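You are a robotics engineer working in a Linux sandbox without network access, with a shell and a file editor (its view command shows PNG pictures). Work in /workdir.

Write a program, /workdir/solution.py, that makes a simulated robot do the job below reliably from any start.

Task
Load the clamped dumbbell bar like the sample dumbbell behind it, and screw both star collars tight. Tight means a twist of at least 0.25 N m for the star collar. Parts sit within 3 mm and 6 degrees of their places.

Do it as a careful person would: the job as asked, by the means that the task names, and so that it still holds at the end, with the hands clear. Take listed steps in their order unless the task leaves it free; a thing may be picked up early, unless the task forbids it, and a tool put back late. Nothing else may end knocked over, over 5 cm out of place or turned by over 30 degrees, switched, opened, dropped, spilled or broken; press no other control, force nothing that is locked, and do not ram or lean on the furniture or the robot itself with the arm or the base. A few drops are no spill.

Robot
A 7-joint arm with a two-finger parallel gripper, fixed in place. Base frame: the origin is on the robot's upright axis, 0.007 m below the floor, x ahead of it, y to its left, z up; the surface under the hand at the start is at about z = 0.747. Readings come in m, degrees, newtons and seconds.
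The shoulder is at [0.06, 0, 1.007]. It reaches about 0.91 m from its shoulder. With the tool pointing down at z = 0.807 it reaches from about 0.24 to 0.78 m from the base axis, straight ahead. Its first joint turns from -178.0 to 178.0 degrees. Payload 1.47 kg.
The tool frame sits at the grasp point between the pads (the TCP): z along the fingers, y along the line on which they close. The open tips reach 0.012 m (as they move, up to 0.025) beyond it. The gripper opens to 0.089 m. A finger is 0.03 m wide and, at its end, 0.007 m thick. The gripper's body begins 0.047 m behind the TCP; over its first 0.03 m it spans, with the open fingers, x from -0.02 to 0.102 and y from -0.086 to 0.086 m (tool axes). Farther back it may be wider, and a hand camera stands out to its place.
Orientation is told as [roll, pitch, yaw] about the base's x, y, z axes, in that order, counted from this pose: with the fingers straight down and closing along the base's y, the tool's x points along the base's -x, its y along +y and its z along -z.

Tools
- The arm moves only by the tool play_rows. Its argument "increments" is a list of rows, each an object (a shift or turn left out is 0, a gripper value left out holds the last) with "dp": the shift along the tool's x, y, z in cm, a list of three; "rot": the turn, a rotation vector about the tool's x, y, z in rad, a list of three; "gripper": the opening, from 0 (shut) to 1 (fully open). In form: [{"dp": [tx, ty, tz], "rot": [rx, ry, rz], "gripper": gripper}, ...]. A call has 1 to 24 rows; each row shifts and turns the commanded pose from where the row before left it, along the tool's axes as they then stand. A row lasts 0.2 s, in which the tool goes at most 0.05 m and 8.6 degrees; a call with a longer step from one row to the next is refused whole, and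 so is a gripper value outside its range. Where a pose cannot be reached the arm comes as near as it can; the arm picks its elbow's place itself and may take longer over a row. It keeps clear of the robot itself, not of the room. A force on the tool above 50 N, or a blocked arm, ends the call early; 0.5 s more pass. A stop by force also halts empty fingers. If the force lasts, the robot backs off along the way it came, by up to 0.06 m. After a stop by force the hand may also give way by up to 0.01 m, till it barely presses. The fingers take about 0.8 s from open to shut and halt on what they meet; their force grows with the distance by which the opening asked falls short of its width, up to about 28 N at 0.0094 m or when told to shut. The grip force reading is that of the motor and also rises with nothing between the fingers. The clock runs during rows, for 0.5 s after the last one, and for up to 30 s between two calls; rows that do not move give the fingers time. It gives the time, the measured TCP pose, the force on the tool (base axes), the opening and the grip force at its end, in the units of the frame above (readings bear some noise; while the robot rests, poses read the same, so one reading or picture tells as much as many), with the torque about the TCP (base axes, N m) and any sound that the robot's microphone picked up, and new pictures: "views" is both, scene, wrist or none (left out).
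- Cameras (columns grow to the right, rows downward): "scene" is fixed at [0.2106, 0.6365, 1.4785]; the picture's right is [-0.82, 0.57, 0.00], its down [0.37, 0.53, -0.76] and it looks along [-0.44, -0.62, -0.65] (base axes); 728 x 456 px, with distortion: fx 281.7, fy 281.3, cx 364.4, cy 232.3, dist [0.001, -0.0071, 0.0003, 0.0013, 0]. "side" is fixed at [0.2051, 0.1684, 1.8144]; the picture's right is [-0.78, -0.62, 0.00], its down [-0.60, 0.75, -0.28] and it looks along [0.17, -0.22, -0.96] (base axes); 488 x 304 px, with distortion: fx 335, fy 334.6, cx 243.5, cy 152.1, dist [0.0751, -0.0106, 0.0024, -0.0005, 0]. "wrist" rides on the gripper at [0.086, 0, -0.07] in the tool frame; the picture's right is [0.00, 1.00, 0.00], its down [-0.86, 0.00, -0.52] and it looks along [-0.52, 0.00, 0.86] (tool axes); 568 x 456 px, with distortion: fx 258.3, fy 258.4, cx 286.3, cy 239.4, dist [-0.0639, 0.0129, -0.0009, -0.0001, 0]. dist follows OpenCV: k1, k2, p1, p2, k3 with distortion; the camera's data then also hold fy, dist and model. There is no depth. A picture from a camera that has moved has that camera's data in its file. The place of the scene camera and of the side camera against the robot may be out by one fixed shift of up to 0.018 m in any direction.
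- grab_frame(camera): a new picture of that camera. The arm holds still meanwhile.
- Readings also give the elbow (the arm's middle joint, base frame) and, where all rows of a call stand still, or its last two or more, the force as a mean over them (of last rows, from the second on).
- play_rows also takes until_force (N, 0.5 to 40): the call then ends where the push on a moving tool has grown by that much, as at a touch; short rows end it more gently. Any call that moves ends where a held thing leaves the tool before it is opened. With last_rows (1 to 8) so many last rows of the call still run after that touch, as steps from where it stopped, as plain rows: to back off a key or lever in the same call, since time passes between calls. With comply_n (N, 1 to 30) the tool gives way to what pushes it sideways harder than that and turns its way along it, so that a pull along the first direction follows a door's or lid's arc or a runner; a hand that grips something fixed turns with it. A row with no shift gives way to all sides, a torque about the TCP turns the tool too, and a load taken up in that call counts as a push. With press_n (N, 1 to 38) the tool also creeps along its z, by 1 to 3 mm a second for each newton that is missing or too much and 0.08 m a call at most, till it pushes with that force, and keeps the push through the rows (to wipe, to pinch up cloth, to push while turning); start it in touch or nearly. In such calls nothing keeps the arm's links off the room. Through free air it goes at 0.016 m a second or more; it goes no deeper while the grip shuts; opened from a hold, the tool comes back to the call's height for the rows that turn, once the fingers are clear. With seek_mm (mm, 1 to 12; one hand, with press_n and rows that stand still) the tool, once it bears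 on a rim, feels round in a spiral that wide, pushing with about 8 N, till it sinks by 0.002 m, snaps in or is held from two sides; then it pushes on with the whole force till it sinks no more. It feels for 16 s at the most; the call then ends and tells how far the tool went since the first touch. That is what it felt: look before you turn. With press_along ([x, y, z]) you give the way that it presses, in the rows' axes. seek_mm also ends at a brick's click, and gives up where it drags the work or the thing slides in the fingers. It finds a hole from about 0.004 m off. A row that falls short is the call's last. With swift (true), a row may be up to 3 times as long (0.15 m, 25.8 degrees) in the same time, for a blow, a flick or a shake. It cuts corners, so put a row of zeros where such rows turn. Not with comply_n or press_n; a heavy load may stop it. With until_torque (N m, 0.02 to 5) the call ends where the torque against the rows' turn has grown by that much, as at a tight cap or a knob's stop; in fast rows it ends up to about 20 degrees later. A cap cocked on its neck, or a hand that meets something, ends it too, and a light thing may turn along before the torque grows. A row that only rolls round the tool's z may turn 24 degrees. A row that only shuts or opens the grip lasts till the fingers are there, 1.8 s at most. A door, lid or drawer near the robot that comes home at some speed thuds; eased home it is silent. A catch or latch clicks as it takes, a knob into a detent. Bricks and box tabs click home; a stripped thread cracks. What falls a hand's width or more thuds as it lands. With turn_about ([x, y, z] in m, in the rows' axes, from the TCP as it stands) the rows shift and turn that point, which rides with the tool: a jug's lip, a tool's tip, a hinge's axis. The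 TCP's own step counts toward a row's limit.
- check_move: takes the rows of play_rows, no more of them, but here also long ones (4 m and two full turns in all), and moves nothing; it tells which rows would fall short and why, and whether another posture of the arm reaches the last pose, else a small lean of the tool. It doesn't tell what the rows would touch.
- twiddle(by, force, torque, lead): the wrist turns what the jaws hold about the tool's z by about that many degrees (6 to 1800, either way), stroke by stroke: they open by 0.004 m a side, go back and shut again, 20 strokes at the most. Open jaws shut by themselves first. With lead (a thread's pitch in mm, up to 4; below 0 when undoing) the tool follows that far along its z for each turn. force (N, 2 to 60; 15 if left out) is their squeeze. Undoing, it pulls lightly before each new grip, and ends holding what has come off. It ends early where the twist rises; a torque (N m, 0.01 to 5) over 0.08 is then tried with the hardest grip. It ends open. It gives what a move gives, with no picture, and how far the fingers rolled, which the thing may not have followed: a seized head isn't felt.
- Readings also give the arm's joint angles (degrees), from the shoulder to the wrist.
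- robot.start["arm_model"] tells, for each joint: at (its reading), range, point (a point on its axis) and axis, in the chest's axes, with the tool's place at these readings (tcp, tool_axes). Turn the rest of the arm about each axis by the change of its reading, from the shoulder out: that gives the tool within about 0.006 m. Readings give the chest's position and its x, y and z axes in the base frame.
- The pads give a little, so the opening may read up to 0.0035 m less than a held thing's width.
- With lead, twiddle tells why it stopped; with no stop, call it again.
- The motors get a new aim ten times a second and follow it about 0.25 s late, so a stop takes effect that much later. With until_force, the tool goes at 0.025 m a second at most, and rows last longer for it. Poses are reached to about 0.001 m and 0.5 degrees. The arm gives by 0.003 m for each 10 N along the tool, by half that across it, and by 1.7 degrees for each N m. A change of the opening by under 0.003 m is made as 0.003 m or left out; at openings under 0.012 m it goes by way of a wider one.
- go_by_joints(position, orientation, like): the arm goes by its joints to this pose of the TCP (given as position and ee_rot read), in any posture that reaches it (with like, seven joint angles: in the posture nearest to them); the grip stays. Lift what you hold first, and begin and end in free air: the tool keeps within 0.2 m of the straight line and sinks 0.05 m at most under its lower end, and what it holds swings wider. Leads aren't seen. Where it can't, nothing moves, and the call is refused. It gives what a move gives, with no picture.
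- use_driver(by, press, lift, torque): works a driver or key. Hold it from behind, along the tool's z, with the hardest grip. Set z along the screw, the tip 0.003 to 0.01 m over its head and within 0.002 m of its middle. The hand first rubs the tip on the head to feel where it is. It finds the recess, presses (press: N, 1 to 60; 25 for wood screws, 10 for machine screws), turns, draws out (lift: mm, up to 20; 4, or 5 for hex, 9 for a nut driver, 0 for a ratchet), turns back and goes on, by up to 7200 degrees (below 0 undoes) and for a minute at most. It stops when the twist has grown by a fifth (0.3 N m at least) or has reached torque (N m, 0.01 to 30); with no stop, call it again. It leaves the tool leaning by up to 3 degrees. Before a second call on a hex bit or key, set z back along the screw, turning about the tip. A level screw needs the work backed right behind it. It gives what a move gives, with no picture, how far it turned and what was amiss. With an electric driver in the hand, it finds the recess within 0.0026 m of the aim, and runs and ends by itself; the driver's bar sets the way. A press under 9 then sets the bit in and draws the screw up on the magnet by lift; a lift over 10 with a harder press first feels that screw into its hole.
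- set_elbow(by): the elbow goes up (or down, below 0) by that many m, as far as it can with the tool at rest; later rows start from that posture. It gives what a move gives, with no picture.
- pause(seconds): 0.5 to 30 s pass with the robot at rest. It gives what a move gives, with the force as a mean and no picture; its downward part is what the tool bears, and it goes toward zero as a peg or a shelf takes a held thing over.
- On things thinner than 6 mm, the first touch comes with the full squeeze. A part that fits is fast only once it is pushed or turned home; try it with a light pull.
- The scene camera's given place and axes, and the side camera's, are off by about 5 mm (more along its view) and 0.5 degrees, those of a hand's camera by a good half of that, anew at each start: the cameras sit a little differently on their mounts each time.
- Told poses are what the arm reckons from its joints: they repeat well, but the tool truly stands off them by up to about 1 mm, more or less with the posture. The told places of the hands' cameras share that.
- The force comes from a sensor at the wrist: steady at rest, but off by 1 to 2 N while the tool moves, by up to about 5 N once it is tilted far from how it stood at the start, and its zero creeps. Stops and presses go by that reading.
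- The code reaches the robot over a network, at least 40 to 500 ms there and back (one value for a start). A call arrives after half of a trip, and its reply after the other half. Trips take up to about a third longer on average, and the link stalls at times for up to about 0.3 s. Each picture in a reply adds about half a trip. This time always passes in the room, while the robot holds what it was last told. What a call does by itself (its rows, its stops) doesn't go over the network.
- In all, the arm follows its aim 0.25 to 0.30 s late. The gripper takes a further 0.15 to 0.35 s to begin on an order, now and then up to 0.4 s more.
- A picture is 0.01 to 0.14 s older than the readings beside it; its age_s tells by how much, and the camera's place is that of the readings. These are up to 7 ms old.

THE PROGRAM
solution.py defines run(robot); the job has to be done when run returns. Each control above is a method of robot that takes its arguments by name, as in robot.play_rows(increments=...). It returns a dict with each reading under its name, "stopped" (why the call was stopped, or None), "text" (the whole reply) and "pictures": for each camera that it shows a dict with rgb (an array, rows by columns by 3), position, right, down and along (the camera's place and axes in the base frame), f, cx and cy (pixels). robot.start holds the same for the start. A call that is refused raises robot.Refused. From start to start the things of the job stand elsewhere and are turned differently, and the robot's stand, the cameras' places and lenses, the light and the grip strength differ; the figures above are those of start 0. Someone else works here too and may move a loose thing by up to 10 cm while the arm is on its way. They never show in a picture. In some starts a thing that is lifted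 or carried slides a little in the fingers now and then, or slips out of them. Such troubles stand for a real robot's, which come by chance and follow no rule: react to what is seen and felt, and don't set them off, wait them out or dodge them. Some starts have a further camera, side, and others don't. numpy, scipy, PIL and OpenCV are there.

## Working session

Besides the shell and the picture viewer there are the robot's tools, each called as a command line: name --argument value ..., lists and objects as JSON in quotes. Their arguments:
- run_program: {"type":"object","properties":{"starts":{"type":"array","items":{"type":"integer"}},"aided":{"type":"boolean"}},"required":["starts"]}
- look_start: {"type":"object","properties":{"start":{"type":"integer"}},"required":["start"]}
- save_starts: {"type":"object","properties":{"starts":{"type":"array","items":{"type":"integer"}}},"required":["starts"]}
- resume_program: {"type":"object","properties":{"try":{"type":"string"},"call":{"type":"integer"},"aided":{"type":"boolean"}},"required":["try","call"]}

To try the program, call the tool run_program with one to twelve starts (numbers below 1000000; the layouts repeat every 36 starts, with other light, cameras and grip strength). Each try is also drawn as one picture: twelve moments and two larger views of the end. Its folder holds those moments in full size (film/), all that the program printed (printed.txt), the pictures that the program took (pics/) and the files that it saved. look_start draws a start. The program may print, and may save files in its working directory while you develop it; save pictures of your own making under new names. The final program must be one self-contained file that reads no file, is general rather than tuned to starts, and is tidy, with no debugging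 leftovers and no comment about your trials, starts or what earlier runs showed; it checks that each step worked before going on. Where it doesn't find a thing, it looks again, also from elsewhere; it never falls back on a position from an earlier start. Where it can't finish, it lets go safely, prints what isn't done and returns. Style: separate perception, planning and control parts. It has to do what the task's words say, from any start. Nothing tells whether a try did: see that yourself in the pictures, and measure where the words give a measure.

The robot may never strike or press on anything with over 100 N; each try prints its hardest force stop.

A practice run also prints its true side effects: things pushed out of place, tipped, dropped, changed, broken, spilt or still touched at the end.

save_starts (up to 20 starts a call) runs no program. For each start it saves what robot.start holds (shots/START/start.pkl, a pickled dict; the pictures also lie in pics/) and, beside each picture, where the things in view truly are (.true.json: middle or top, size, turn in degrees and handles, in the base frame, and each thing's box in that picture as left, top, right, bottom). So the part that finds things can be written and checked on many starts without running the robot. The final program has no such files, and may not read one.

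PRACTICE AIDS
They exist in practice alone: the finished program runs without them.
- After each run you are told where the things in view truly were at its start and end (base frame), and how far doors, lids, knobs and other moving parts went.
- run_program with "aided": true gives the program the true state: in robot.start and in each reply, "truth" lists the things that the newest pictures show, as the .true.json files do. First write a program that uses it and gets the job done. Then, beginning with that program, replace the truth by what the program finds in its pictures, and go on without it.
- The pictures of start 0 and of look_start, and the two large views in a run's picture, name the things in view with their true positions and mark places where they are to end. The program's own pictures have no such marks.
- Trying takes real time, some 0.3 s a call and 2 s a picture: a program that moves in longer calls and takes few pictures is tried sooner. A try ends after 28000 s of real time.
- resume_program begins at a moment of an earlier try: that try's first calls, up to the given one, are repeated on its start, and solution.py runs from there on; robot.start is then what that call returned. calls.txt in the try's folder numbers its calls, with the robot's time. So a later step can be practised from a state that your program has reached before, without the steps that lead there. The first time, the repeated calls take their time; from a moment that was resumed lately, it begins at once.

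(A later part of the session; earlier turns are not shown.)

```bash
cd /workdir && ls && ls src dev && wc -l src/*.py && cat src/a_head.py src/b_percept.py
```

```text
dev
pics
runs
shots
solution.py
src
start0
tmp
dev:
build.sh
cam.py
clamps.json
draw.py
e1.py
e2.py
e3.py
e4.py
e5.py
e6.py
e7.py
ed.py
jj.py
kin.py
layouts.pkl
lg.py
lib0.py
lib1.py
nip.py
py
resume.py
show.py
sol.py
spy.py
st.py
t1.py
t2.py
t3.py
t4.py
t5.py
t6.py
t7.py
t8.py

src:
a_head.py
b_percept.py
c_fit.py
m_plan.py
n_plan.py
p_arm.py
q_scout.py
r_job.py
y_run.py
  195 src/a_head.py
  143 src/b_percept.py
  280 src/c_fit.py
  118 src/m_plan.py
  280 src/n_plan.py
  190 src/p_arm.py
  132 src/q_scout.py
  250 src/r_job.py
    9 src/y_run.py
 1597 total
"""Load the clamped dumbbell bar like the sample and screw both star collars tight.

Lengths are in m, forces in N, torques in N m and angles in degrees, all in the base frame.
"""
from collections import namedtuple
from contextlib import suppress
from dataclasses import dataclass, field, replace
from functools import lru_cache
from itertools import groupby, product

import cv2
import numpy as np
from scipy.ndimage import map_coordinates
from scipy.optimize import least_squares
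from scipy.spatial import ConvexHull
from scipy.spatial.transform import Rotation

# ======================================================================================
# Shapes of the things and of the hand
# ======================================================================================

# stand: height of the middle over the table while in the holder.
# reach: distance of the TCP from the middle while the part is held.
Part = namedtuple("Part", "name radius thickness stand weight reach")
RED = Part("red", 0.047, 0.011, 0.0555, 4.9, 0.045)
BLUE = Part("blue", 0.036, 0.009, 0.045, 2.45, 0.042)
YELLOW = Part("yellow", 0.028, 0.008, 0.037, 1.2, 0.0415)
COLLAR = Part("collar", 0.028, 0.018, 0.036, 1.2, 0.0075)
PLATES = (RED, BLUE, YELLOW)

SLOTS = (np.arange(6) - 2.5) * 0.044
HOLDER_HALF = (0.132, 0.0455)
HOLDER_BOARD = 0.008
HOLDER_WALLS = 0.028

BAR_HEIGHT = 0.095
BAR_RADIUS = 0.0125
BAR_SHOULDER = 0.070
BAR_TIP = 0.144
THREAD_START = 0.136
THREAD_PITCH = 0.006
CLAMP_FOOT = (0.055, 0.050, 0.008)
CLAMP_HEAD = (0.024, 0.031, 0.120)
CLAMP_NECK = 0.072
CLAMP_BEVEL = 0.002
GRIP_RADIUS = 0.0145
BAR_SECTIONS = ((0.026, 0.062, GRIP_RADIUS), (0.062, BAR_SHOULDER, 0.022), (BAR_SHOULDER, BAR_TIP, BAR_RADIUS))

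ROUGH_TABLE_Z = 0.742

CAMERA_IN_TOOL = np.array([0.0855, -0.001, -0.0707])
CAMERA_PITCH = 31.1
RIM_HALO = 0.0006
SIGHT_ABOVE_MIDDLE = 8
FULL_OPENING = 0.0888
# Half width, inner and outer distance from the pad, least and greatest distance from the tip.
FINGER_SECTIONS = ((0.015, 0.0, 0.007, 0.0, 0.038), (0.008, 0.0, 0.014, 0.010, 0.038),
                   (0.018, 0.003, 0.026, 0.038, 0.055), (0.018, 0.003, 0.042, 0.052, 0.085))
PALM = ((-0.02, 0.02), (-0.05, 0.05), (-0.077, -0.047))
HOUSING = ((-0.04, 0.04), (-0.065, 0.065), (-0.16, -0.077))
CAMERA_BOX = ((0.02, 0.11), (-0.04, 0.04), (-0.11, -0.06))
WRIST = ((-0.045, 0.045), (-0.045, 0.045), (-0.30, -0.16))

FINGER_HALF_WIDTH = FINGER_SECTIONS[0][0]

CARRY_HEIGHT = 0.16
STAND_OFF = 0.006
FINGER_ROOM = 0.018
GOOD_FIT = 0.6
TIGHT = 0.5
SAMPLE_ROLL = 0.018
STRADDLE_OPENING = 0.033
COLLAR_WIDTH = 0.053
COLLAR_OPENING = 0.064
COLLAR_OFFSET = 0.008
LOBE_ANGLE = 60
LOOK_LEANS = (0, 8, -8, 16, -16, 24, -24, 32)
WORK_LEANS = sorted(range(-36, 37, 6), key=abs)
ALL_LEANS = sorted(range(-180, 180, 10), key=abs)
SLANTS = (55, 45, 65, 35)

X, Y, Z = np.eye(3)
UP = Z
TOOL_AT_ZERO = np.diag([-1.0, 1.0, -1.0])


class Trouble(Exception):
    """A step did not work."""


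def unit(vector):
    vector = np.asarray(vector, float)
    return vector / np.linalg.norm(vector, axis=-1, keepdims=True)


def turn(axis, degrees):
    return Rotation.from_rotvec(unit(axis) * np.radians(degrees)).as_matrix()


def frame(first, second):
    """Axes, as columns, of which one runs along first and the next as near as may be along second."""
    third = unit(np.cross(first, second))
    return np.column_stack([first, np.cross(third, first), third])


def heading(degrees):
    return np.array([np.cos(np.radians(degrees)), np.sin(np.radians(degrees)), 0.0])


def yaw_of(vector):
    return float(np.degrees(np.arctan2(vector[1], vector[0])))


def tip_reach(width):
    """How far the finger tips stand beyond the TCP at this opening."""
    return np.sqrt(0.055 ** 2 - (width / 2 - 0.009) ** 2) - 0.030


def frame_length(part):
    return 1.6 * part.radius + 0.012


def finger_blocks(width):
    """The x, y and z ranges, in the tool's axes, of the blades, ribs and links of both fingers."""
    pad, tip = width / 2, tip_reach(width)
    return [((-half, half), (side * (pad + inner), side * (pad + outer)), (tip - root, tip - end))
            for side in (-1, 1) for half, inner, outer, end, root in FINGER_SECTIONS]


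def box(xs, ys, zs):
    return np.array(list(product(xs, ys, zs)), float)


def block(half_x, half_y, bottom, top, bevel=0.0):
    """Corners of an upright block with bevelled edges."""
    sizes = np.array([half_x, half_y, (top - bottom) / 2]) - bevel * (1 - np.eye(3))
    return np.vstack([box(*np.outer(size, (-1, 1))) for size in sizes]) + (top + bottom) / 2 * UP


def ring(x, radius, height, angles):
    """Points on a circle round an axis along x; the angles count from the top."""
    angles = np.radians(angles)
    return np.c_[np.full(len(angles), x), radius * np.sin(angles), height + radius * np.cos(angles)]


def disc(x0, x1, radius, height, bevel=0.001):
    """Corners of a cylinder with bevelled edges that lies along x."""
    x0, x1 = sorted((x0, x1))
    return np.vstack([ring(x, r, height, np.arange(0, 360, 7.5)) for x, r in
                      ((x0, radius - bevel), (x0 + bevel, radius), (x1 - bevel, radius), (x1, radius - bevel))])


class Pose(namedtuple("Pose", "position axes")):
    """Where the TCP is, and the tool's axes as columns."""

    def moved(self, shift):
        return Pose(self.position + shift, self.axes)

    def swung(self, pivot, axis, degrees):
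        rotation = turn(axis, degrees)
        return Pose(pivot + rotation @ (self.position - pivot), rotation @ self.axes)

    def at_height(self, z):
        return self.moved((z - self.position[2]) * UP)

    def world(self, points):
        return self.position + np.asarray(points, float) @ self.axes.T

    def local(self, points):
        return (np.asarray(points, float) - self.position) @ self.axes


@dataclass
class Place:
    """Where a thing stands on the table; its own x runs along its length."""
    origin: np.ndarray
    yaw: float

    @property
    def along(self):
        return heading(self.yaw)

    @property
    def axes(self):
        return np.column_stack([self.along, heading(self.yaw + 90), UP])

    def world(self, points):
        return self.origin + np.asarray(points, float) @ self.axes.T

    def local(self, points):
        return (np.asarray(points, float) - self.origin) @ self.axes

    def shifted(self, change):
        return Place(self.origin + change[:3], self.yaw + np.degrees(change[3]))


# ======================================================================================
# Perception
# ======================================================================================

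def ramp(values, low, high):
    return np.clip((values - low) / (high - low), 0, 1)


def hull(pixels):
    """Indices of the corners of the outline round these pixels."""
    return cv2.convexHull(pixels.astype(np.float32), returnPoints=False).ravel()


def paint(image, pixels, value):
    outline = np.clip(pixels[hull(pixels)], -4000, 4000)
    cv2.fillConvexPoly(image, np.round(outline * 16).astype(np.int32), value, shift=4)


def sample(image, pixels):
    return map_coordinates(image, [pixels[..., 1], pixels[..., 0]], order=1, cval=0.0)


@dataclass
class Calibration:
    """What has been learnt about the wrist camera: its error on the mount and its colour cast."""
    mount: np.ndarray = field(default_factory=lambda: np.zeros(6))
    table_colour: np.ndarray = field(default_factory=lambda: np.ones(3))


class View:
    """An undistorted wrist picture with its camera's pose and a 0..1 map for each colour."""

    def __init__(self, picture, width, calibration):
        self.calibration = calibration
        self.focal = np.array([picture["f"], picture.get("fy", picture["f"])])
        self.middle = np.array([picture["cx"], picture["cy"]])
        matrix = np.vstack([np.c_[np.diag(self.focal), self.middle], [0, 0, 1]])
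        self.rgb = cv2.undistort(np.asarray(picture["rgb"], np.float32), matrix,
                                 np.asarray(picture.get("dist", np.zeros(5)), float))
        self.told_position = np.asarray(picture["position"], float)
        self.told_axes = np.column_stack([picture["right"], picture["down"], picture["along"]])
        self.clear = self._clear_of_hand(width)
        self.sort_colours()

    def _clear_of_hand(self, width):
        sin, cos = np.sin(np.radians(CAMERA_PITCH)), np.cos(np.radians(CAMERA_PITCH))
        camera_axes = np.array([[0, 1, 0], [-cos, 0, -sin], [-sin, 0, cos]]).T
        solids = [box(*ranges) for ranges in finger_blocks(width)] + [box((-0.02, 0.03), (-0.06, 0.06), (-0.047,))]
        clear = np.zeros(self.rgb.shape[:2], np.float32)
        clear[3:-3, 3:-3] = 1
        for solid in solids:
            seen = (solid - CAMERA_IN_TOOL) @ camera_axes
            paint(clear, self.middle + self.focal * seen[:, :2] / seen[:, 2:], 0)
        return cv2.erode(clear, np.ones((9, 9), np.uint8))

    def sort_colours(self):
        """Split the picture by hue, with the table counted as grey."""
        r, g, b = cv2.split(cv2.GaussianBlur(self.rgb, (0, 0), 0.7) / self.calibration.table_colour.astype(np.float32))
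        total = r + g + b + 25
        redness, yellowness, warmth = (r - g) / total, (g - b) / total, (r - b) / total
        self.tint = {"red": redness - 0.7 * np.maximum(yellowness, 0), "yellow": yellowness,
                     "blue": -warmth, "wood": warmth}
        red = ramp(self.tint["red"], 0.15, 0.25)
        yellow = ramp(yellowness, 0.14, 0.2) * ramp(yellowness - 0.6 * redness, 0.0, 0.05)
        blue = ramp(-warmth, 0.09, 0.17)
        plate = np.minimum(red + yellow + blue, 1)
        wood = ramp(warmth, 0.06, 0.11) * (1 - plate)
        self.colour = {"red": red, "yellow": yellow, "blue": blue, "plate": plate, "wood": wood, "any": plate + wood}

    def pose(self, mount=None):
        mount = self.calibration.mount if mount is None else mount
        return (self.told_position + self.told_axes @ mount[:3],
                self.told_axes @ Rotation.from_rotvec(mount[3:]).as_matrix())

    def project(self, points, mount=None):
        position, axes = self.pose(mount)
        seen = (points - position) @ axes
        return self.middle + self.focal * seen[..., :2] / np.maximum(seen[..., 2:], 1e-3)

    def ray(self, pixels):
        return np.c_[(pixels - self.middle) / self.focal, np.ones(len(pixels))] @ self.pose()[1].T


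class Search:
    """Slides and turns a pattern of coloured points over a square patch of the table."""

    def __init__(self, views, middle, half, cell):
        self.views, self.cell, self.table_z = views, cell, middle[2]
        self.margin = int(0.18 / cell)
        steps = np.arange(-int(half / cell) - self.margin, int(half / cell) + self.margin + 1) * cell
        self.x, self.y = np.meshgrid(middle[0] + steps, middle[1] + steps, indexing="ij")
        self.size = len(steps) - 2 * self.margin
        self.layers = {}

    def _layer(self, colour, level):
        if (colour, level) not in self.layers:
            points = np.dstack([self.x, self.y, np.full_like(self.x, self.table_z + level * self.cell)])
            votes, seen = 0.0, 0.0
            for view in self.views:
                pixels = view.project(points).astype(np.float32)
                clear = cv2.remap(view.clear, pixels, None, cv2.INTER_LINEAR)
                votes = votes + clear * cv2.remap(view.colour[colour], pixels, None, cv2.INTER_LINEAR)
                seen = seen + clear
            self.layers[colour, level] = (votes + 0.003) / (seen + 0.01)
        return self.layers[colour, level]

    def share(self, colour, points, yaw):
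        """For each cell, the share of the points that show this colour if the thing stands there."""
        cells = np.round(Place(np.zeros(3), yaw).world(points) / self.cell).astype(int)
        total = np.zeros((self.size, self.size), np.float32)
        for i, j, level in cells + (self.margin, self.margin, 0):
            total += self._layer(colour, level)[i:i + self.size, j:j + self.size]
        return total / len(cells)

    def best(self, pattern, yaws, count=1, apart=0.12):
        """The best places, with their scores; pattern(search, yaw) scores all cells."""
        scores = np.array([pattern(self, yaw) for yaw in yaws])
        top, which = scores.max(0), scores.argmax(0)
        inner = slice(self.margin, -self.margin)
        x, y = self.x[inner, inner], self.y[inner, inner]
        found = []
        for _ in range(count):
            cell = np.unravel_index(top.argmax(), top.shape)
            found.append((float(top[cell]), Place(np.array([x[cell], y[cell], self.table_z]), yaws[which[cell]])))
            top[np.hypot(x - x[cell], y - y[cell]) < apart] = -np.inf
        return found


def rim_of_rectangle(half_x, half_y, height, count=5):
    steps = np.linspace(-1, 1, count)
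    return np.vstack([box(steps * half_x, (-half_y, half_y), (height,)),
                      box((-half_x, half_x), steps[1:-1] * half_y, (height,))])


def clamp_pattern(search, yaw):
    foot_x, foot_y, foot_z = CLAMP_FOOT
    head_x, head_y, head_z = CLAMP_HEAD
    bar = box((-0.055, -0.045, -0.035, 0.035, 0.045, 0.055), (-0.007, 0.007), (BAR_HEIGHT,))
    return (0.6 * search.share("blue", rim_of_rectangle(foot_x - 0.004, foot_y - 0.004, foot_z), yaw)
            + 0.4 * search.share("blue", rim_of_rectangle(head_x - 0.005, head_y - 0.005, head_z, 4), yaw)
            - 0.7 * search.share("blue", rim_of_rectangle(foot_x + 0.008, foot_y + 0.008, foot_z), yaw)
            - 0.3 * search.share("blue", bar, yaw))
```

```bash
cd /workdir && cat src/c_fit.py
```

```text
def upper_rim(part, x, height):
    return ring(x, part.radius - 0.005, height, np.linspace(-80, 80, 7))


def holder_pattern(search, yaw):
    half_x, half_y = HOLDER_HALF
    plates = [np.max([search.share(plate.name, upper_rim(plate, x, plate.stand), yaw) for plate in PLATES], axis=0)
              for x in SLOTS]
    board = box(np.linspace(0.006 - half_x, half_x - 0.006, 13), np.linspace(0.006 - half_y, half_y - 0.006, 3),
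                (HOLDER_BOARD,))
    around = rim_of_rectangle(half_x + 0.008, half_y + 0.008, HOLDER_BOARD, 9)
    return (0.3 * np.mean(plates, axis=0) + 0.4 * search.share("wood", board, yaw)
            + 0.5 * search.share("any", board, yaw) - 0.5 * search.share("any", around, yaw)
            - 0.5 * search.share("wood", around, yaw))


def sample_pattern(search, yaw):
    ends = [search.share("plate", np.vstack([upper_rim(BLUE, side * (BAR_SHOULDER + depth), RED.radius)
                                             for depth in (0.004, 0.012)]), yaw) for side in (-1, 1)]
    handle = box(np.linspace(-0.06, 0.06, 9), (-0.02, 0.02), (RED.radius, 1.8 * RED.radius))
    around = box((-0.1, -0.08, -0.06, 0.06, 0.08, 0.1), (-0.04, 0, 0.04), (HOLDER_BOARD,))
    return np.minimum(*ends) - search.share("any", handle, yaw) - search.share("wood", around, yaw)


# A convex piece of a thing. With no colour it only hides others; below floor its outline is hidden.
Solid = namedtuple("Solid", "corners colour floor", defaults=(None, -np.inf))


def part_solid(part, x, height, floor=-np.inf):
    corners = disc(x - part.thickness / 2, x + part.thickness / 2, part.radius, height)
    return Solid(corners, part.name if part in PLATES else None, floor)


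def bar_solids(height, loads):
    solids = []
    for side, load in loads.items():
        solids += [Solid(disc(side * start, side * end, radius, height)) for start, end, radius in BAR_SECTIONS]
        for part, outer in zip(load, BAR_SHOULDER + np.cumsum([part.thickness for part in load])):
            solids.append(part_solid(part, side * (outer - part.thickness / 2), height))
    return solids


@dataclass
class Sample:
    """loads holds, for the ends -1 and 1, the parts from the inside out."""
    place: Place
    loads: dict = field(default_factory=lambda: {-1: [], 1: []})
    pattern = staticmethod(sample_pattern)

    def solids(self):
        return bar_solids(RED.radius, self.loads)

    def trim(self):
        return []

    def outline(self):
        return np.vstack([solid.corners for solid in self.solids()])


class Clamp(Sample):
    def solids(self):
        return [Solid(block(*CLAMP_FOOT[:2], 0, CLAMP_FOOT[2], CLAMP_BEVEL), "blue"),
                Solid(block(*CLAMP_HEAD[:2], CLAMP_NECK, CLAMP_HEAD[2], CLAMP_BEVEL), "blue", BAR_HEIGHT),
                Solid(block(*CLAMP_HEAD[:2], CLAMP_FOOT[2], CLAMP_NECK)),
                *bar_solids(BAR_HEIGHT, self.loads)]


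@dataclass
class Holder:
    """For each slot, parts holds the part in it or None, and frames the part that its frame is made for."""
    place: Place
    parts: list = field(default_factory=list)
    frames: list = field(default_factory=list)
    pattern = staticmethod(holder_pattern)

    def solids(self):
        return [Solid(block(*HOLDER_HALF, 0.002, HOLDER_BOARD), "wood"),
                *(part_solid(part, x, part.stand, HOLDER_WALLS) for x, part in zip(SLOTS, self.parts) if part)]

    def trim(self):
        """Solids that the hand must avoid but that show no clear outline."""
        return [Solid(block(part.thickness / 2 + 0.006, frame_length(part) / 2, 0, HOLDER_BOARD + 0.38 * part.radius)
                      + (x, 0, 0)) for x, part in zip(SLOTS, self.frames) if part]

    def outline(self):
        parts = [solid.corners for solid in self.solids()[1:]]
        return np.vstack([rim_of_rectangle(*HOLDER_HALF, 0.005, 25), *parts])

    def middle(self, slot):
        return self.place.world((SLOTS[slot], 0, self.parts[slot].stand))


# Points of a thing's outline in its own axes, their normals in the picture, and where the picture shows them.
Edges = namedtuple("Edges", "view thing points normals pixels found")


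def outline_points(corners, pixels):
    """Evenly spaced points round a solid's outline, with their outward normals in the picture."""
    first = hull(pixels)
    second = np.roll(first, -1)
    sides = pixels[second] - pixels[first]
    ends = np.r_[0, np.cumsum(np.linalg.norm(sides, axis=1))]
    side, share = np.divmod(np.interp(np.arange(0, min(ends[-1], 3000), 3), ends, np.arange(len(ends))), 1)
    side = side.astype(int)
    normals = unit(sides[side] @ [[0, -1], [1, 0]])
    normals *= np.sign(np.sum(normals * (pixels[first[side]] - pixels.mean(0)), axis=1, keepdims=True))
    return corners[first[side]] + share[:, None] * (corners[second] - corners[first])[side], normals


def find_step(image, pixels, normals, span):
    """Along each normal, how far off the steepest fall of the image lies, and whether there is one."""
    offsets = np.arange(-span - 1, span + 1.01, 0.5)
    lines = pixels[:, None] + offsets[:, None] * normals[:, None]
    profile = np.mean([sample(image, lines + aside * normals[:, None, ::-1] * (1, -1)) for aside in (-1, 0, 1)], 0)
    fall = profile[:, :-4] - profile[:, 4:]
    best = np.argmax(fall * (1 - 0.4 * (offsets[2:-2] / span) ** 2), axis=1).clip(1, fall.shape[1] - 2)
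    before, peak, after = (fall[np.arange(len(best)), best + k] for k in (-1, 0, 1))
    nudge = (after - before) / np.maximum(2 * (2 * peak - before - after), 1e-6)
    return offsets[best + 2] + 0.5 * nudge.clip(-1, 1), (peak > 0.035) & (np.abs(nudge) <= 1.5)


def find_edges(view, things, span):
    """Look within span pixels of each outline that should be in sight for the edge of its colour."""
    camera, axes = view.pose()
    pieces = []
    for thing in things:
        for solid in thing.solids():
            world = thing.place.world(solid.corners)
            if ((world - camera) @ axes[:, 2]).min() > 0.02:
                is_flat = np.ptp(solid.corners[:, 2]) < 0.012
                pieces.append((is_flat + np.linalg.norm(world.mean(0) - camera), thing, solid, view.project(world)))
    pieces.sort(key=lambda piece: -piece[0])
    owner = np.zeros(view.clear.shape, np.uint8)
    for number, piece in enumerate(pieces, 1):
        paint(owner, piece[3], number)
    colours = np.array(["table"] + [str(piece[2].colour) for piece in pieces])

    def owner_at(at):
        return map_coordinates(owner, at[:, ::-1].T, order=0)

    for number, (_, thing, solid, corner_pixels) in enumerate(pieces, 1):
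        if solid.colour is None:
            continue
        points, normals = outline_points(solid.corners, corner_pixels)
        pixels = view.project(thing.place.world(points))
        shown = (points[:, 2] > solid.floor) & (owner_at(pixels - 2 * normals) == number)
        for beyond in (-3, 2, 4):
            shown &= sample(view.clear, pixels + beyond * normals) > 0.99
        shown &= ~np.isin(colours[owner_at(pixels + 3 * normals)], (solid.colour, "None"))
        if shown.any():
            offsets, found = find_step(view.tint[solid.colour], pixels[shown], normals[shown], span)
            yield Edges(view, thing, points[shown], normals[shown], pixels[shown] + offsets[:, None] * normals[shown],
                        found)


def misfit(edges, place, mount):
    return np.sum((edges.pixels - edges.view.project(place.world(edges.points), mount)) * edges.normals, axis=1)


def fit(views, things, others=(), calibrate=False):
    """Shift and turn the things till their outlines lie on the pictures' edges.

    With calibrate the table's height and the camera's error on its mount are fitted too.
    Returns, for each thing, the share of its outline that the pictures bear out.
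    """
    calibration = views[0].calibration
    scales = np.r_[np.tile((0.02, 0.02, 0.2), len(things)), (0.02, *[0.003] * 3, *[0.006] * 3) * calibrate]
    for span in (8, 5, 3, 3):
        edges = [(index, piece) for view in views for piece in find_edges(view, [*things, *others], span)
                 for index, thing in enumerate(things) if piece.thing is thing]

        def apply(values):
            moves, common = np.split(np.r_[values * scales, np.zeros(7)], [3 * len(things)])
            return ([thing.place.shifted(np.array([x, y, common[0], yaw]))
                     for thing, (x, y, yaw) in zip(things, moves.reshape(-1, 3))], calibration.mount + common[1:7])

        def residuals(values):
            places, mount = apply(values)
            priors = [0.1 * values, mount / scales[-6:]] if calibrate else [0.1 * values]
            return np.concatenate([misfit(piece, places[index], mount)[piece.found] for index, piece in edges] + priors)

        places, calibration.mount = apply(least_squares(residuals, np.zeros(len(scales)), loss="cauchy",
                                                        f_scale=span / 6, max_nfev=15).x)
        for thing, place in zip(things, places):
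            thing.place = place
    borne_out = [[[False]] for _ in things]
    for index, piece in edges:
        borne_out[index].append(piece.found & (np.abs(misfit(piece, places[index], calibration.mount)) < 1.5))
    return [float(np.mean(np.concatenate(flags))) for flags in borne_out]


def table_colour(view, middle):
    """The colour cast, from the commonest colour round this point of the table."""
    steps = np.linspace(-0.2, 0.2, 30)
    pixels = view.project(middle + box(steps, steps, (0,)))
    columns, rows = pixels[sample(view.clear, pixels) > 0.99].astype(int).T
    colours = view.rgb[rows, columns] + 1
    return np.median(colours / colours.mean(1, keepdims=True), axis=0).clip(0.8, 1.2)


def seen_share(views, colour, points):
    """The share of these points that show the colour, as far as they are in sight."""
    shown = sum(np.sum(sample(view.colour[colour] * view.clear, view.project(points)), -1) for view in views)
    return shown / (0.01 + sum(np.sum(sample(view.clear, view.project(points)), -1) for view in views))


def read_slots(views, place):
    """The part that stands in each slot of a holder."""
    parts = []
    for x in SLOTS:
        shares = {plate: seen_share(views, plate.name, place.world(upper_rim(plate, x, plate.stand)))
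                  for plate in PLATES}
        shares[COLLAR] = 0.8 - 0.8 * seen_share(views, "any", place.world(upper_rim(COLLAR, x, COLLAR.stand)))
        best = max(shares, key=shares.get)
        parts.append(best if shares[best] > 0.45 else None)
    return parts


def read_load(view, place, side):
    """The plates on one end of the sample, seen edge on; None where the widths don't add up."""
    step = 0.0005
    xs = side * np.arange(BAR_SHOULDER - 0.012, BAR_TIP, step)
    camera = place.local(view.pose()[0])
    facing = np.degrees(np.arctan2(camera[1], camera[2] - RED.radius)) + np.linspace(-35, 35, 9)
    shares = np.array([seen_share([view], plate.name, place.world([ring(x, plate.radius, RED.radius, facing)
                                                                   for x in xs])) for plate in PLATES])
    load = []
    for index, run in groupby(np.where(shares.max(0) > 0.3, shares.argmax(0), -1)):
        length = step * len(list(run))
        if index >= 0 and length > 0.003:
            count = length / PLATES[index].thickness
            if abs(count - round(count)) > 0.33:
                return None
            load += [PLATES[index]] * round(count)
    return load or None


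def rim_offset(view, tool, plate, middle):
    """How far a held plate's far rim stands out from where it should, and the way that is, in the tool's axes."""
    camera = tool.local(view.pose()[0]) * (1, 0, 1)
    back, radius = camera - middle, plate.radius + RIM_HALO
    spoke = turn(-Y, np.degrees(np.arccos(radius / np.linalg.norm(back)))) @ unit(back)
    rim, hub = view.project(tool.world([[middle + radius * spoke], [middle]]))
    offset, found = find_step(view.tint[plate.name], rim, unit(rim - hub), 16)
    spoke = np.cross(Y, unit(view.ray(rim + found * offset * unit(rim - hub))[0] @ tool.axes * (1, 0, 1)))
    return back @ spoke - radius, spoke


@dataclass
class Scene:
    clamp: Clamp
    sample: Sample
    holders: list

    @property
    def loose(self):
        return [self.sample, *self.holders]

    @property
    def things(self):
        return [self.clamp, *self.loose]

    def besides(self, thing):
        return [other for other in self.things if other is not thing]

    def on_bar(self, side, distance):
        return self.clamp.place.world((side * distance, 0, BAR_HEIGHT))

    def inward(self, side):
        return -side * self.clamp.place.along

    def stack_face(self, side):
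        """How far from the bar's middle the next part will bear."""
        return BAR_SHOULDER + sum(part.thickness for part in self.clamp.loads[side])

    def seat(self, side):
        """How far from the bar's middle the collar will bear."""
        return BAR_SHOULDER + sum(part.thickness for part in self.sample.loads[side][:-1])
```

```bash
cd /workdir && cat src/m_plan.py src/n_plan.py
```

```text
# ======================================================================================
# Planning
# ======================================================================================

def upright(camera_yaw):
    """Tool axes with the fingers straight down and the camera's side toward this heading."""
    return np.column_stack([heading(camera_yaw), heading(camera_yaw - 90), -UP])


def wrap(degrees):
    return (degrees + 180) % 360 - 180


def first_or_best(options, rate):
    """The first option that rates 1 or more, or else the one that rates best, with its rating."""
    rated = []
    for option in options:
        rated.append((rate(option), option))
        if rated[-1][0] >= 1:
            break
    return max(rated, key=lambda entry: np.floor(5 * entry[0]), default=(-1, None))


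class Reach:
    """Tells which poses the arm takes at ease: elbow up and bent, wrist far from flipping over."""
    MOVING = [0, 1, 3, 4, 5, 6]

    def __init__(self, start):
        model, chest = start["arm_model"], np.asarray(start["chest position"])
        self.zero = np.radians(model["at"])
        self.points = np.asarray(model["point"]) + chest
        self.axes = np.asarray(model["axis"])
        self.tool = Pose(np.asarray(model["tcp"]) + chest, np.asarray(model["tool_axes"]).T)
        self.shoulder = self.points[0]

    def bearing(self, point):
        return yaw_of(point - self.shoulder)

    def outward(self, point):
        return heading(self.bearing(point))

    def _forward(self, angles):
        rotation, shift, axes, points = np.eye(3), np.zeros(3), [], []
        steps = Rotation.from_rotvec(self.axes * (angles - self.zero)[:, None]).as_matrix()
        for axis, point, step in zip(self.axes, self.points, steps):
            axes.append(rotation @ axis)
            points.append(rotation @ point + shift)
            shift = shift + rotation @ (point - step @ point)
            rotation = rotation @ step
        tool = Pose(rotation @ self.tool.position + shift, rotation @ self.tool.axes)
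        return tool, np.hstack([np.cross(axes, tool.position - np.array(points)), axes]).T

    def joints(self, pose):
        """Joint angles for the pose, or None where it is out of reach."""
        bearing = self.bearing(pose.position)
        angles = np.radians([bearing, 0, 0, 100, 0, 80, wrap(bearing - yaw_of(pose.axes[:, 1]) - 90)])
        for _ in range(30):
            tool, jacobian = self._forward(angles)
            error = np.r_[pose.position - tool.position, Rotation.from_matrix(pose.axes @ tool.axes.T).as_rotvec()]
            if np.abs(error).max() < 1e-3:
                return np.degrees(angles)
            jacobian = jacobian[:, self.MOVING]
            change = jacobian.T @ np.linalg.solve(jacobian @ jacobian.T + 1e-4 * np.eye(6), error)
            angles[self.MOVING] += change * min(1, 0.3 / np.abs(change).max())
        return None

    def ease(self, *poses):
        """Degrees to spare at the tightest joint of the worst pose; below 0 is too tight."""
        spare = []
        for pose in poses:
            angles = self.joints(pose)
            if angles is None:
                return -90.0
            spare += [angles[3] - 38, 172 - angles[3], 80 - abs(angles[4]), angles[5] - 12, 165 - abs(angles[6])]
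        return min(spare)

    def viewpoint(self, target, distance, camera_yaw, tilt, lean_axis=None):
        """A pose that shows the target above the fingers, leaning as far as the reach calls for."""
        axes = turn(heading(camera_yaw - 90), tilt) @ upright(camera_yaw)
        sight = turn((0, 1, 0), SIGHT_ABOVE_MIDDLE - CAMERA_PITCH) @ UP
        pose = Pose(target - axes @ (CAMERA_IN_TOOL + distance * sight), axes)
        lean_axis = heading(self.bearing(target) - 90) if lean_axis is None else lean_axis
        return first_or_best((pose.swung(target, lean_axis, lean) for lean in LOOK_LEANS),
                             lambda leaning: self.ease(leaning) / 10)[1]

    def arc(self, start, end):
        """Poses from start to end that go round the shoulder and don't wind the wrist past its stop."""
        def polar(pose):
            bearing = self.bearing(pose.position)
            lean = Rotation.align_vectors([pose.axes[:, 2]], [-UP])[0]
            twist = wrap(yaw_of(lean.inv().apply(pose.axes[:, 0].copy())) - bearing)
            return np.r_[bearing, np.hypot(*(pose.position - self.shoulder)[:2]), pose.position[2], twist,
                         turn(UP, -bearing) @ lean.as_rotvec()]

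        def pose_at(bearing, radius, height, twist, *lean):
            axes = turn(UP, bearing) @ Rotation.from_rotvec(lean).as_matrix() @ upright(twist)
            return Pose(self.shoulder + radius * heading(bearing), axes).at_height(height)

        ends = polar(start), polar(end)
        fine = [pose_at(*values) for values in np.linspace(*ends, 13)]
        count = int(np.ceil(12 * max(rows_between(a, b) for a, b in zip(fine, fine[1:])) + 1e-6))
        return [pose_at(*values) for values in np.linspace(*ends, count + 1)[1:]]


def rows_between(start, end, step=0.04, degrees=8.0):
    angle = np.degrees(Rotation.from_matrix(start.axes.T @ end.axes).magnitude())
    return max(np.linalg.norm(end.position - start.position) / step, angle / degrees)


def line(start, end, step=0.03):
    """Poses on the straight way from start to end, one for each row."""
    count = int(np.ceil(rows_between(start, end, step) + 1e-6))
    twist = Rotation.from_matrix(start.axes.T @ end.axes).as_rotvec()
    return [Pose(start.position + share * (end.position - start.position),
                 start.axes @ Rotation.from_rotvec(share * twist).as_matrix())
            for share in np.arange(1, count + 1) / count]


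@lru_cache(maxsize=None)
def hand_points(width):
    """Points on the hand's surface at this opening, in the tool's axes."""
    points = []
    for ranges in [*finger_blocks(width), PALM, HOUSING, CAMERA_BOX, WRIST]:
        grids = [np.linspace(low, high, int(abs(high - low) / 0.011) + 2) for low, high in ranges]
        points += [box(*grids[:axis], ranges[axis], *grids[axis + 1:]) for axis in range(3)]
    return np.unique(np.vstack(points), axis=0)


class Obstacles:
    """Measures how far points keep from the things; below 0 they cut into one, or into the table."""
    FAR = 0.02

    def __init__(self, things):
        self.table_z = things[0].place.origin[2]
        self.solids = []
        for thing in things:
            for solid in thing.solids() + thing.trim():
                corners = thing.place.world(solid.corners)
                faces = np.unique(ConvexHull(corners).equations.round(6), axis=0)
                self.solids.append((corners.min(0) - self.FAR, corners.max(0) + self.FAR, faces))

    def gap(self, points):
        gap = self.FAR if points[:, 2].min() > self.table_z else -self.FAR
        points = points[points[:, 2] < self.table_z + CARRY_HEIGHT]
        for low, high, faces in self.solids:
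            near = points[np.all((points > low) & (points < high), axis=1)]
            if len(near):
                gap = min(gap, (near @ faces[:, :3].T + faces[:, 3]).max(1).min())
        return gap


@dataclass
class Grip:
    """A part in the jaws: its middle and the way it goes onto the bar, in the tool's axes, and the jaws' width."""
    part: Part
    middle: np.ndarray
    axis: np.ndarray
    width: float

    @property
    def by_faces(self):
        return self.axis[1] != 0

    @property
    def opening(self):
        return min(self.width + 0.010, FULL_OPENING)

    def fits(self, width):
        return abs(width - self.width) < 0.0042

    def guesses(self):
        """Where the part's middle may be, the likeliest first."""
        _, down, aside = 0.004 * frame(self.axis, Z).T
        steps = sorted(product((0, 1, -1, 2, -2, 3), (0, 1, -1)), key=lambda step: np.abs(step) @ (1, 1.5))
        return [self.middle + deeper * down + across * aside for deeper, across in steps]

    def pose(self, middle, axes):
        return Pose(middle - axes @ self.middle, axes)

    def points(self):
        """The hand and the nearer half of the part, which clears the way for the other half."""
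        corners = part_solid(self.part, 0, 0).corners
        held = Pose(self.middle, frame(self.axis, Z)).world(corners[corners[:, 1] < 0.001])
        return np.vstack([hand_points(self.opening), held])


def square_grips(part):
    """A standing plate is taken by its faces, and a standing collar by its lobes, with the camera to either side."""
    if part is COLLAR:
        return [Grip(part, COLLAR_OFFSET * axis + part.reach * Z, axis, COLLAR_WIDTH) for axis in (X, -X)]
    return [Grip(part, part.reach * Z, Y, part.thickness)]


def slant_grip(part, slant):
    """A lying part is taken by its rim with the fingers' corners; short of its middle if it is too wide there."""
    up, _, forward = turn(Y, 90 - slant).T
    width = COLLAR_WIDTH if part is COLLAR else min(2 * part.radius, FULL_OPENING - 0.004)
    depth, slope = part.thickness / 2 - 0.001, np.tan(np.radians(slant))
    ahead = depth * (1 / slope - slope) / 2
    if 2 * part.radius > FULL_OPENING:
        ahead = np.sqrt(part.radius ** 2 - width ** 2 / 4) + 2 * depth / slope
    corner = tip_reach(width) * Z - FINGER_HALF_WIDTH * X
    return Grip(part, corner + depth * up + ahead * forward, -up, width)


def without(parts, slot):
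    return [None if index == slot else part for index, part in enumerate(parts)]


def attitudes(axis, tool_axis, leans=WORK_LEANS, signs=(1, -1)):
    """Tool axes that lay a direction of the tool along an axis, and lean round that from the steepest."""
    return [turn(axis, lean) @ frame(sign * axis, 1e-6 * X - UP) @ frame(tool_axis, Z).T
            for lean in leans for sign in signs]


# The turning of a collar: the hand's axes when upright, the grip, the leans at the two ends of a stroke,
# and the lean at which the hand comes and goes.
Stroke = namedtuple("Stroke", "axes grip first last rest")
Source = namedtuple("Source", "holder slot rating pose")


class Planner:
    """Chooses poses that the arm reaches at ease and that keep the hand clear of the things."""
    AMPLE_GAP = 0.008
    AMPLE_EASE = 8
    CRAMPED = 0.3

    def __init__(self, reach, scene):
        self.reach, self.scene = reach, scene

    def hover(self, pose, part=None):
        """The pose drawn back along the fingers till they, and the part in them, pass over everything."""
        excess = np.degrees(np.arccos(min(-pose.axes[2, 2], 1))) - max(WORK_LEANS)
        if excess > 0:
            pose = pose.swung(pose.position, np.cross(UP, pose.axes[:, 2]), excess)
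        depth = part.reach + part.radius if part else tip_reach(0)
        rise = self.scene.clamp.place.origin[2] + CARRY_HEIGHT + depth - pose.position[2]
        return pose.moved(max(rise, 0) * pose.axes[:, 2] / pose.axes[2, 2])

    def _way(self, pose, points, part):
        return np.vstack([step.world(points) for step in line(self.hover(pose, part), pose, 0.012)])

    def _rate(self, poses, points, things, part=None):
        """The first of the poses with a roomy way down to it, or else the roomiest; below 0 it is barred."""
        obstacles = Obstacles(things)

        def rate(pose):
            ease = self.reach.ease(pose, self.hover(pose, part)) / self.AMPLE_EASE
            return ease if ease < 0 else min(ease, obstacles.gap(self._way(pose, points, part)) / self.AMPLE_GAP)

        return first_or_best(poses, rate)

    def _choose(self, what, *choice):
        rating, pose = self._rate(*choice)
        if rating < 0:
            raise Trouble(f"there is no room to {what}")
        return pose

    def _corridor(self, side, part):
        """Points round the room that a part needs on its way onto the bar."""
        distances = np.arange(BAR_TIP + STAND_OFF + part.thickness, self.scene.stack_face(side) - 0.002, -0.004)
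        return self.scene.clamp.place.world(np.vstack(
            [ring(side * distance, radius, BAR_HEIGHT, np.arange(0, 360, 10))
             for distance in distances for radius in (part.radius, part.radius / 2)]))

    def _stock(self):
        return [(holder, slot) for holder in self.scene.holders for slot, part in enumerate(holder.parts) if part]

    def _distance(self, side, holder, slot):
        return np.linalg.norm(holder.middle(slot) - self.scene.on_bar(side, (BAR_SHOULDER + BAR_TIP) / 2))

    def sides(self):
        """The bar's ends, the roomier first: loading it takes away the parts that crowd the other."""
        return sorted((-1, 1), key=lambda side: -min(self._distance(side, *source) for source in self._stock()))

    def source(self, grip, side):
        """Where to take a part for this end from: by choice from near the other end."""
        sources = []
        for holder, slot in sorted(self._stock(), key=lambda at: self._distance(-side, *at)):
            if holder.parts[slot] is grip.part and all(source.rating < self.CRAMPED for source in sources):
                poses = [grip.pose(holder.middle(slot), axes) for axes in attitudes(holder.place.along, grip.axis)]
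                things = [*self.scene.besides(holder), replace(holder, parts=without(holder.parts, slot))]
                sources.append(Source(holder, slot, *self._rate(poses, grip.points(), things, grip.part)))
        if not sources:
            raise Trouble(f"no {grip.part.name} part is left in the holders")
        return max(sources, key=lambda source: source.rating)

    def rescue(self, stray, side):
        """The grip, and the pose, with which a fallen part can be taken up and brought to this end."""
        options = []
        for grip in square_grips(stray.part) + [slant_grip(stray.part, slant) for slant in SLANTS]:
            poses = [grip.pose(stray.middle, axes) for axes in attitudes(stray.axis, grip.axis, ALL_LEANS)
                     if axes[2, 2] < -0.4]
            rating, pose = self._rate(poses, hand_points(grip.opening), self.scene.things, stray.part)
            with suppress(Trouble):
                self.stroke(side, [grip]) if stray.part is COLLAR else self.offer(grip, side)
                options.append((rating, grip, pose))
                if rating > 2 * self.CRAMPED:
                    break
        rating, grip, pose = max(options, key=lambda option: option[0], default=(-1, None, None))
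        if rating < -0.1:
            raise Trouble(f"there is no room to take up the fallen {stray.part.name} part")
        return grip, pose

    def offer(self, grip, side):
        """The tool's axes for bringing a plate to the bar's tip."""
        middle = self.scene.on_bar(side, BAR_TIP + STAND_OFF + grip.part.thickness / 2)
        signs = (1, -1) if grip.by_faces else (1,)
        poses = [grip.pose(middle, axes) for axes in attitudes(self.scene.inward(side), grip.axis, signs=signs)]
        return self._choose("put a plate on the bar", poses, grip.points(), self.scene.loose, grip.part).axes

    def straddle(self, side, face):
        """The pose with a finger on each side of the bar, just touching a face this far out."""
        middle = self.scene.on_bar(side, face + FINGER_HALF_WIDTH)
        poses = [Pose(middle - 0.013 * axes[:, 2], axes) for axes in attitudes(self.scene.inward(side), X)]
        return self._choose("push along the bar", poses, hand_points(STRADDLE_OPENING), self.scene.loose)

    def stroke(self, side, grips):
        """The widest swing round the bar that the arm and the things nearby leave for turning the collar."""
        obstacles, inward = Obstacles(self.scene.loose), self.scene.inward(side)
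        ends = [self.scene.on_bar(side, face + COLLAR.thickness / 2)
                for face in (BAR_TIP + STAND_OFF, self.scene.seat(side))]
        strokes = []
        for grip in grips:
            axes, = attitudes(inward, grip.axis, [0], [1])

            def poses(lean):
                return [grip.pose(end, turn(inward, lean) @ axes) for end in ends]

            def is_free(lean):
                return (self.reach.ease(*poses(lean)) >= 0
                        and obstacles.gap(np.vstack([pose.world(grip.points()) for pose in poses(lean)])) > 0.004)

            def headroom(lean):
                return self.reach.ease(*(self.hover(pose, COLLAR) for pose in poses(lean))) / self.AMPLE_EASE

            for free, leans in groupby(range(-48, 49, 2), is_free):
                leans = list(leans)
                if free and leans[-1] - leans[0] >= 10:
                    spare = max(leans[-1] - leans[0] - LOBE_ANGLE, 0) / 2
                    rest = first_or_best(sorted(leans, key=abs), headroom)[1]
                    strokes.append(Stroke(axes, grip, leans[0] + spare, leans[-1] - spare, rest))
        if not strokes:
            raise Trouble("there is no room to turn the collar")
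        return max(strokes, key=lambda stroke: stroke.last - stroke.first)

    def _least_shift(self, thing, cures):
        others, outline = Obstacles(self.scene.besides(thing)), thing.place.world(thing.outline())
        spacing = min(others.gap(outline), 0.003)
        swings, distances = range(0, 360, 15), np.arange(0.006, 0.1, 0.002)
        if thing is self.scene.sample:
            swings, distances = (-90, 90), SAMPLE_ROLL * np.arange(1, 3)
        ways = sorted((heading(thing.place.yaw + swing) for swing in swings),
                      key=self.reach.outward(thing.place.origin).dot)
        for distance, way in product(distances, ways):
            if cures(distance * way) and others.gap(outline + distance * way) >= spacing:
                return thing, distance * way
        raise Trouble("there is no room round the bar")

    def hindrance(self, grip, side, source):
        """A loose thing that has to give way before the part can go onto the bar, and its shift; or None."""
        corridor = self._corridor(side, grip.part)
        for thing in self.scene.loose:
            own, margin = Obstacles([thing]), 0.003 if thing is self.scene.sample else 0.008
            if own.gap(corridor) < 0.0025:
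                return self._least_shift(thing, lambda shift: own.gap(corridor - shift) > margin)
        if source.rating >= self.CRAMPED:
            return None
        holder, others = source.holder, Obstacles(self.scene.besides(source.holder))
        poses = [grip.pose(holder.middle(source.slot), axes) for axes in attitudes(holder.place.along, grip.axis, [0])]
        ways = [self._way(pose, grip.points(), grip.part) for pose in poses]
        return self._least_shift(holder, lambda shift: any(
            others.gap(way + shift) > 0.006 and self.reach.ease(self.hover(pose.moved(shift), grip.part)) > 4
            for pose, way in zip(poses, ways)))

    def on_sample(self, shift):
        """The pose with the shut fingers' lowest edge on top of the sample's largest plate."""
        place, poses = self.scene.sample.place, []
        for axes, side in product(attitudes(place.along, Y, WORK_LEANS[5:]), (-1, 1)):
            top = place.world((side * (BAR_SHOULDER + 0.007), 0, 2 * RED.radius + STAND_OFF)) - shift / 2
            poses.append(Pose(top - axes @ (-np.sign(axes[2, 0]) * FINGER_HALF_WIDTH, 0, tip_reach(0)), axes))
        return self._choose("roll the sample", [pose for pose in poses if self.reach.ease(pose.moved(2 * shift)) > 4],
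                            hand_points(0.0), self.scene.things)

    def frame_hold(self, holder):
        """The pose and opening with which to take a holder by a slot's frame near its middle."""
        for slot in np.argsort(np.abs(SLOTS)):
            if holder.frames[slot] in (COLLAR, YELLOW):
                length = frame_length(holder.frames[slot])
                tips, opening = holder.place.world((SLOTS[slot], 0, HOLDER_BOARD + 0.005)), length + 0.009
                poses = [Pose(tips - tip_reach(length) * axes[:, 2], axes).swung(tips, axes[:, 1], nod)
                         for nod in (0, 5, 10) for axes in attitudes(holder.place.along, X, [0])]
                things = [*self.scene.besides(holder), replace(holder, frames=without(holder.frames, slot))]
                with suppress(Trouble):
                    return self._choose("grip", poses, hand_points(opening), things), opening
        raise Trouble("there is no room to move a holder")
```

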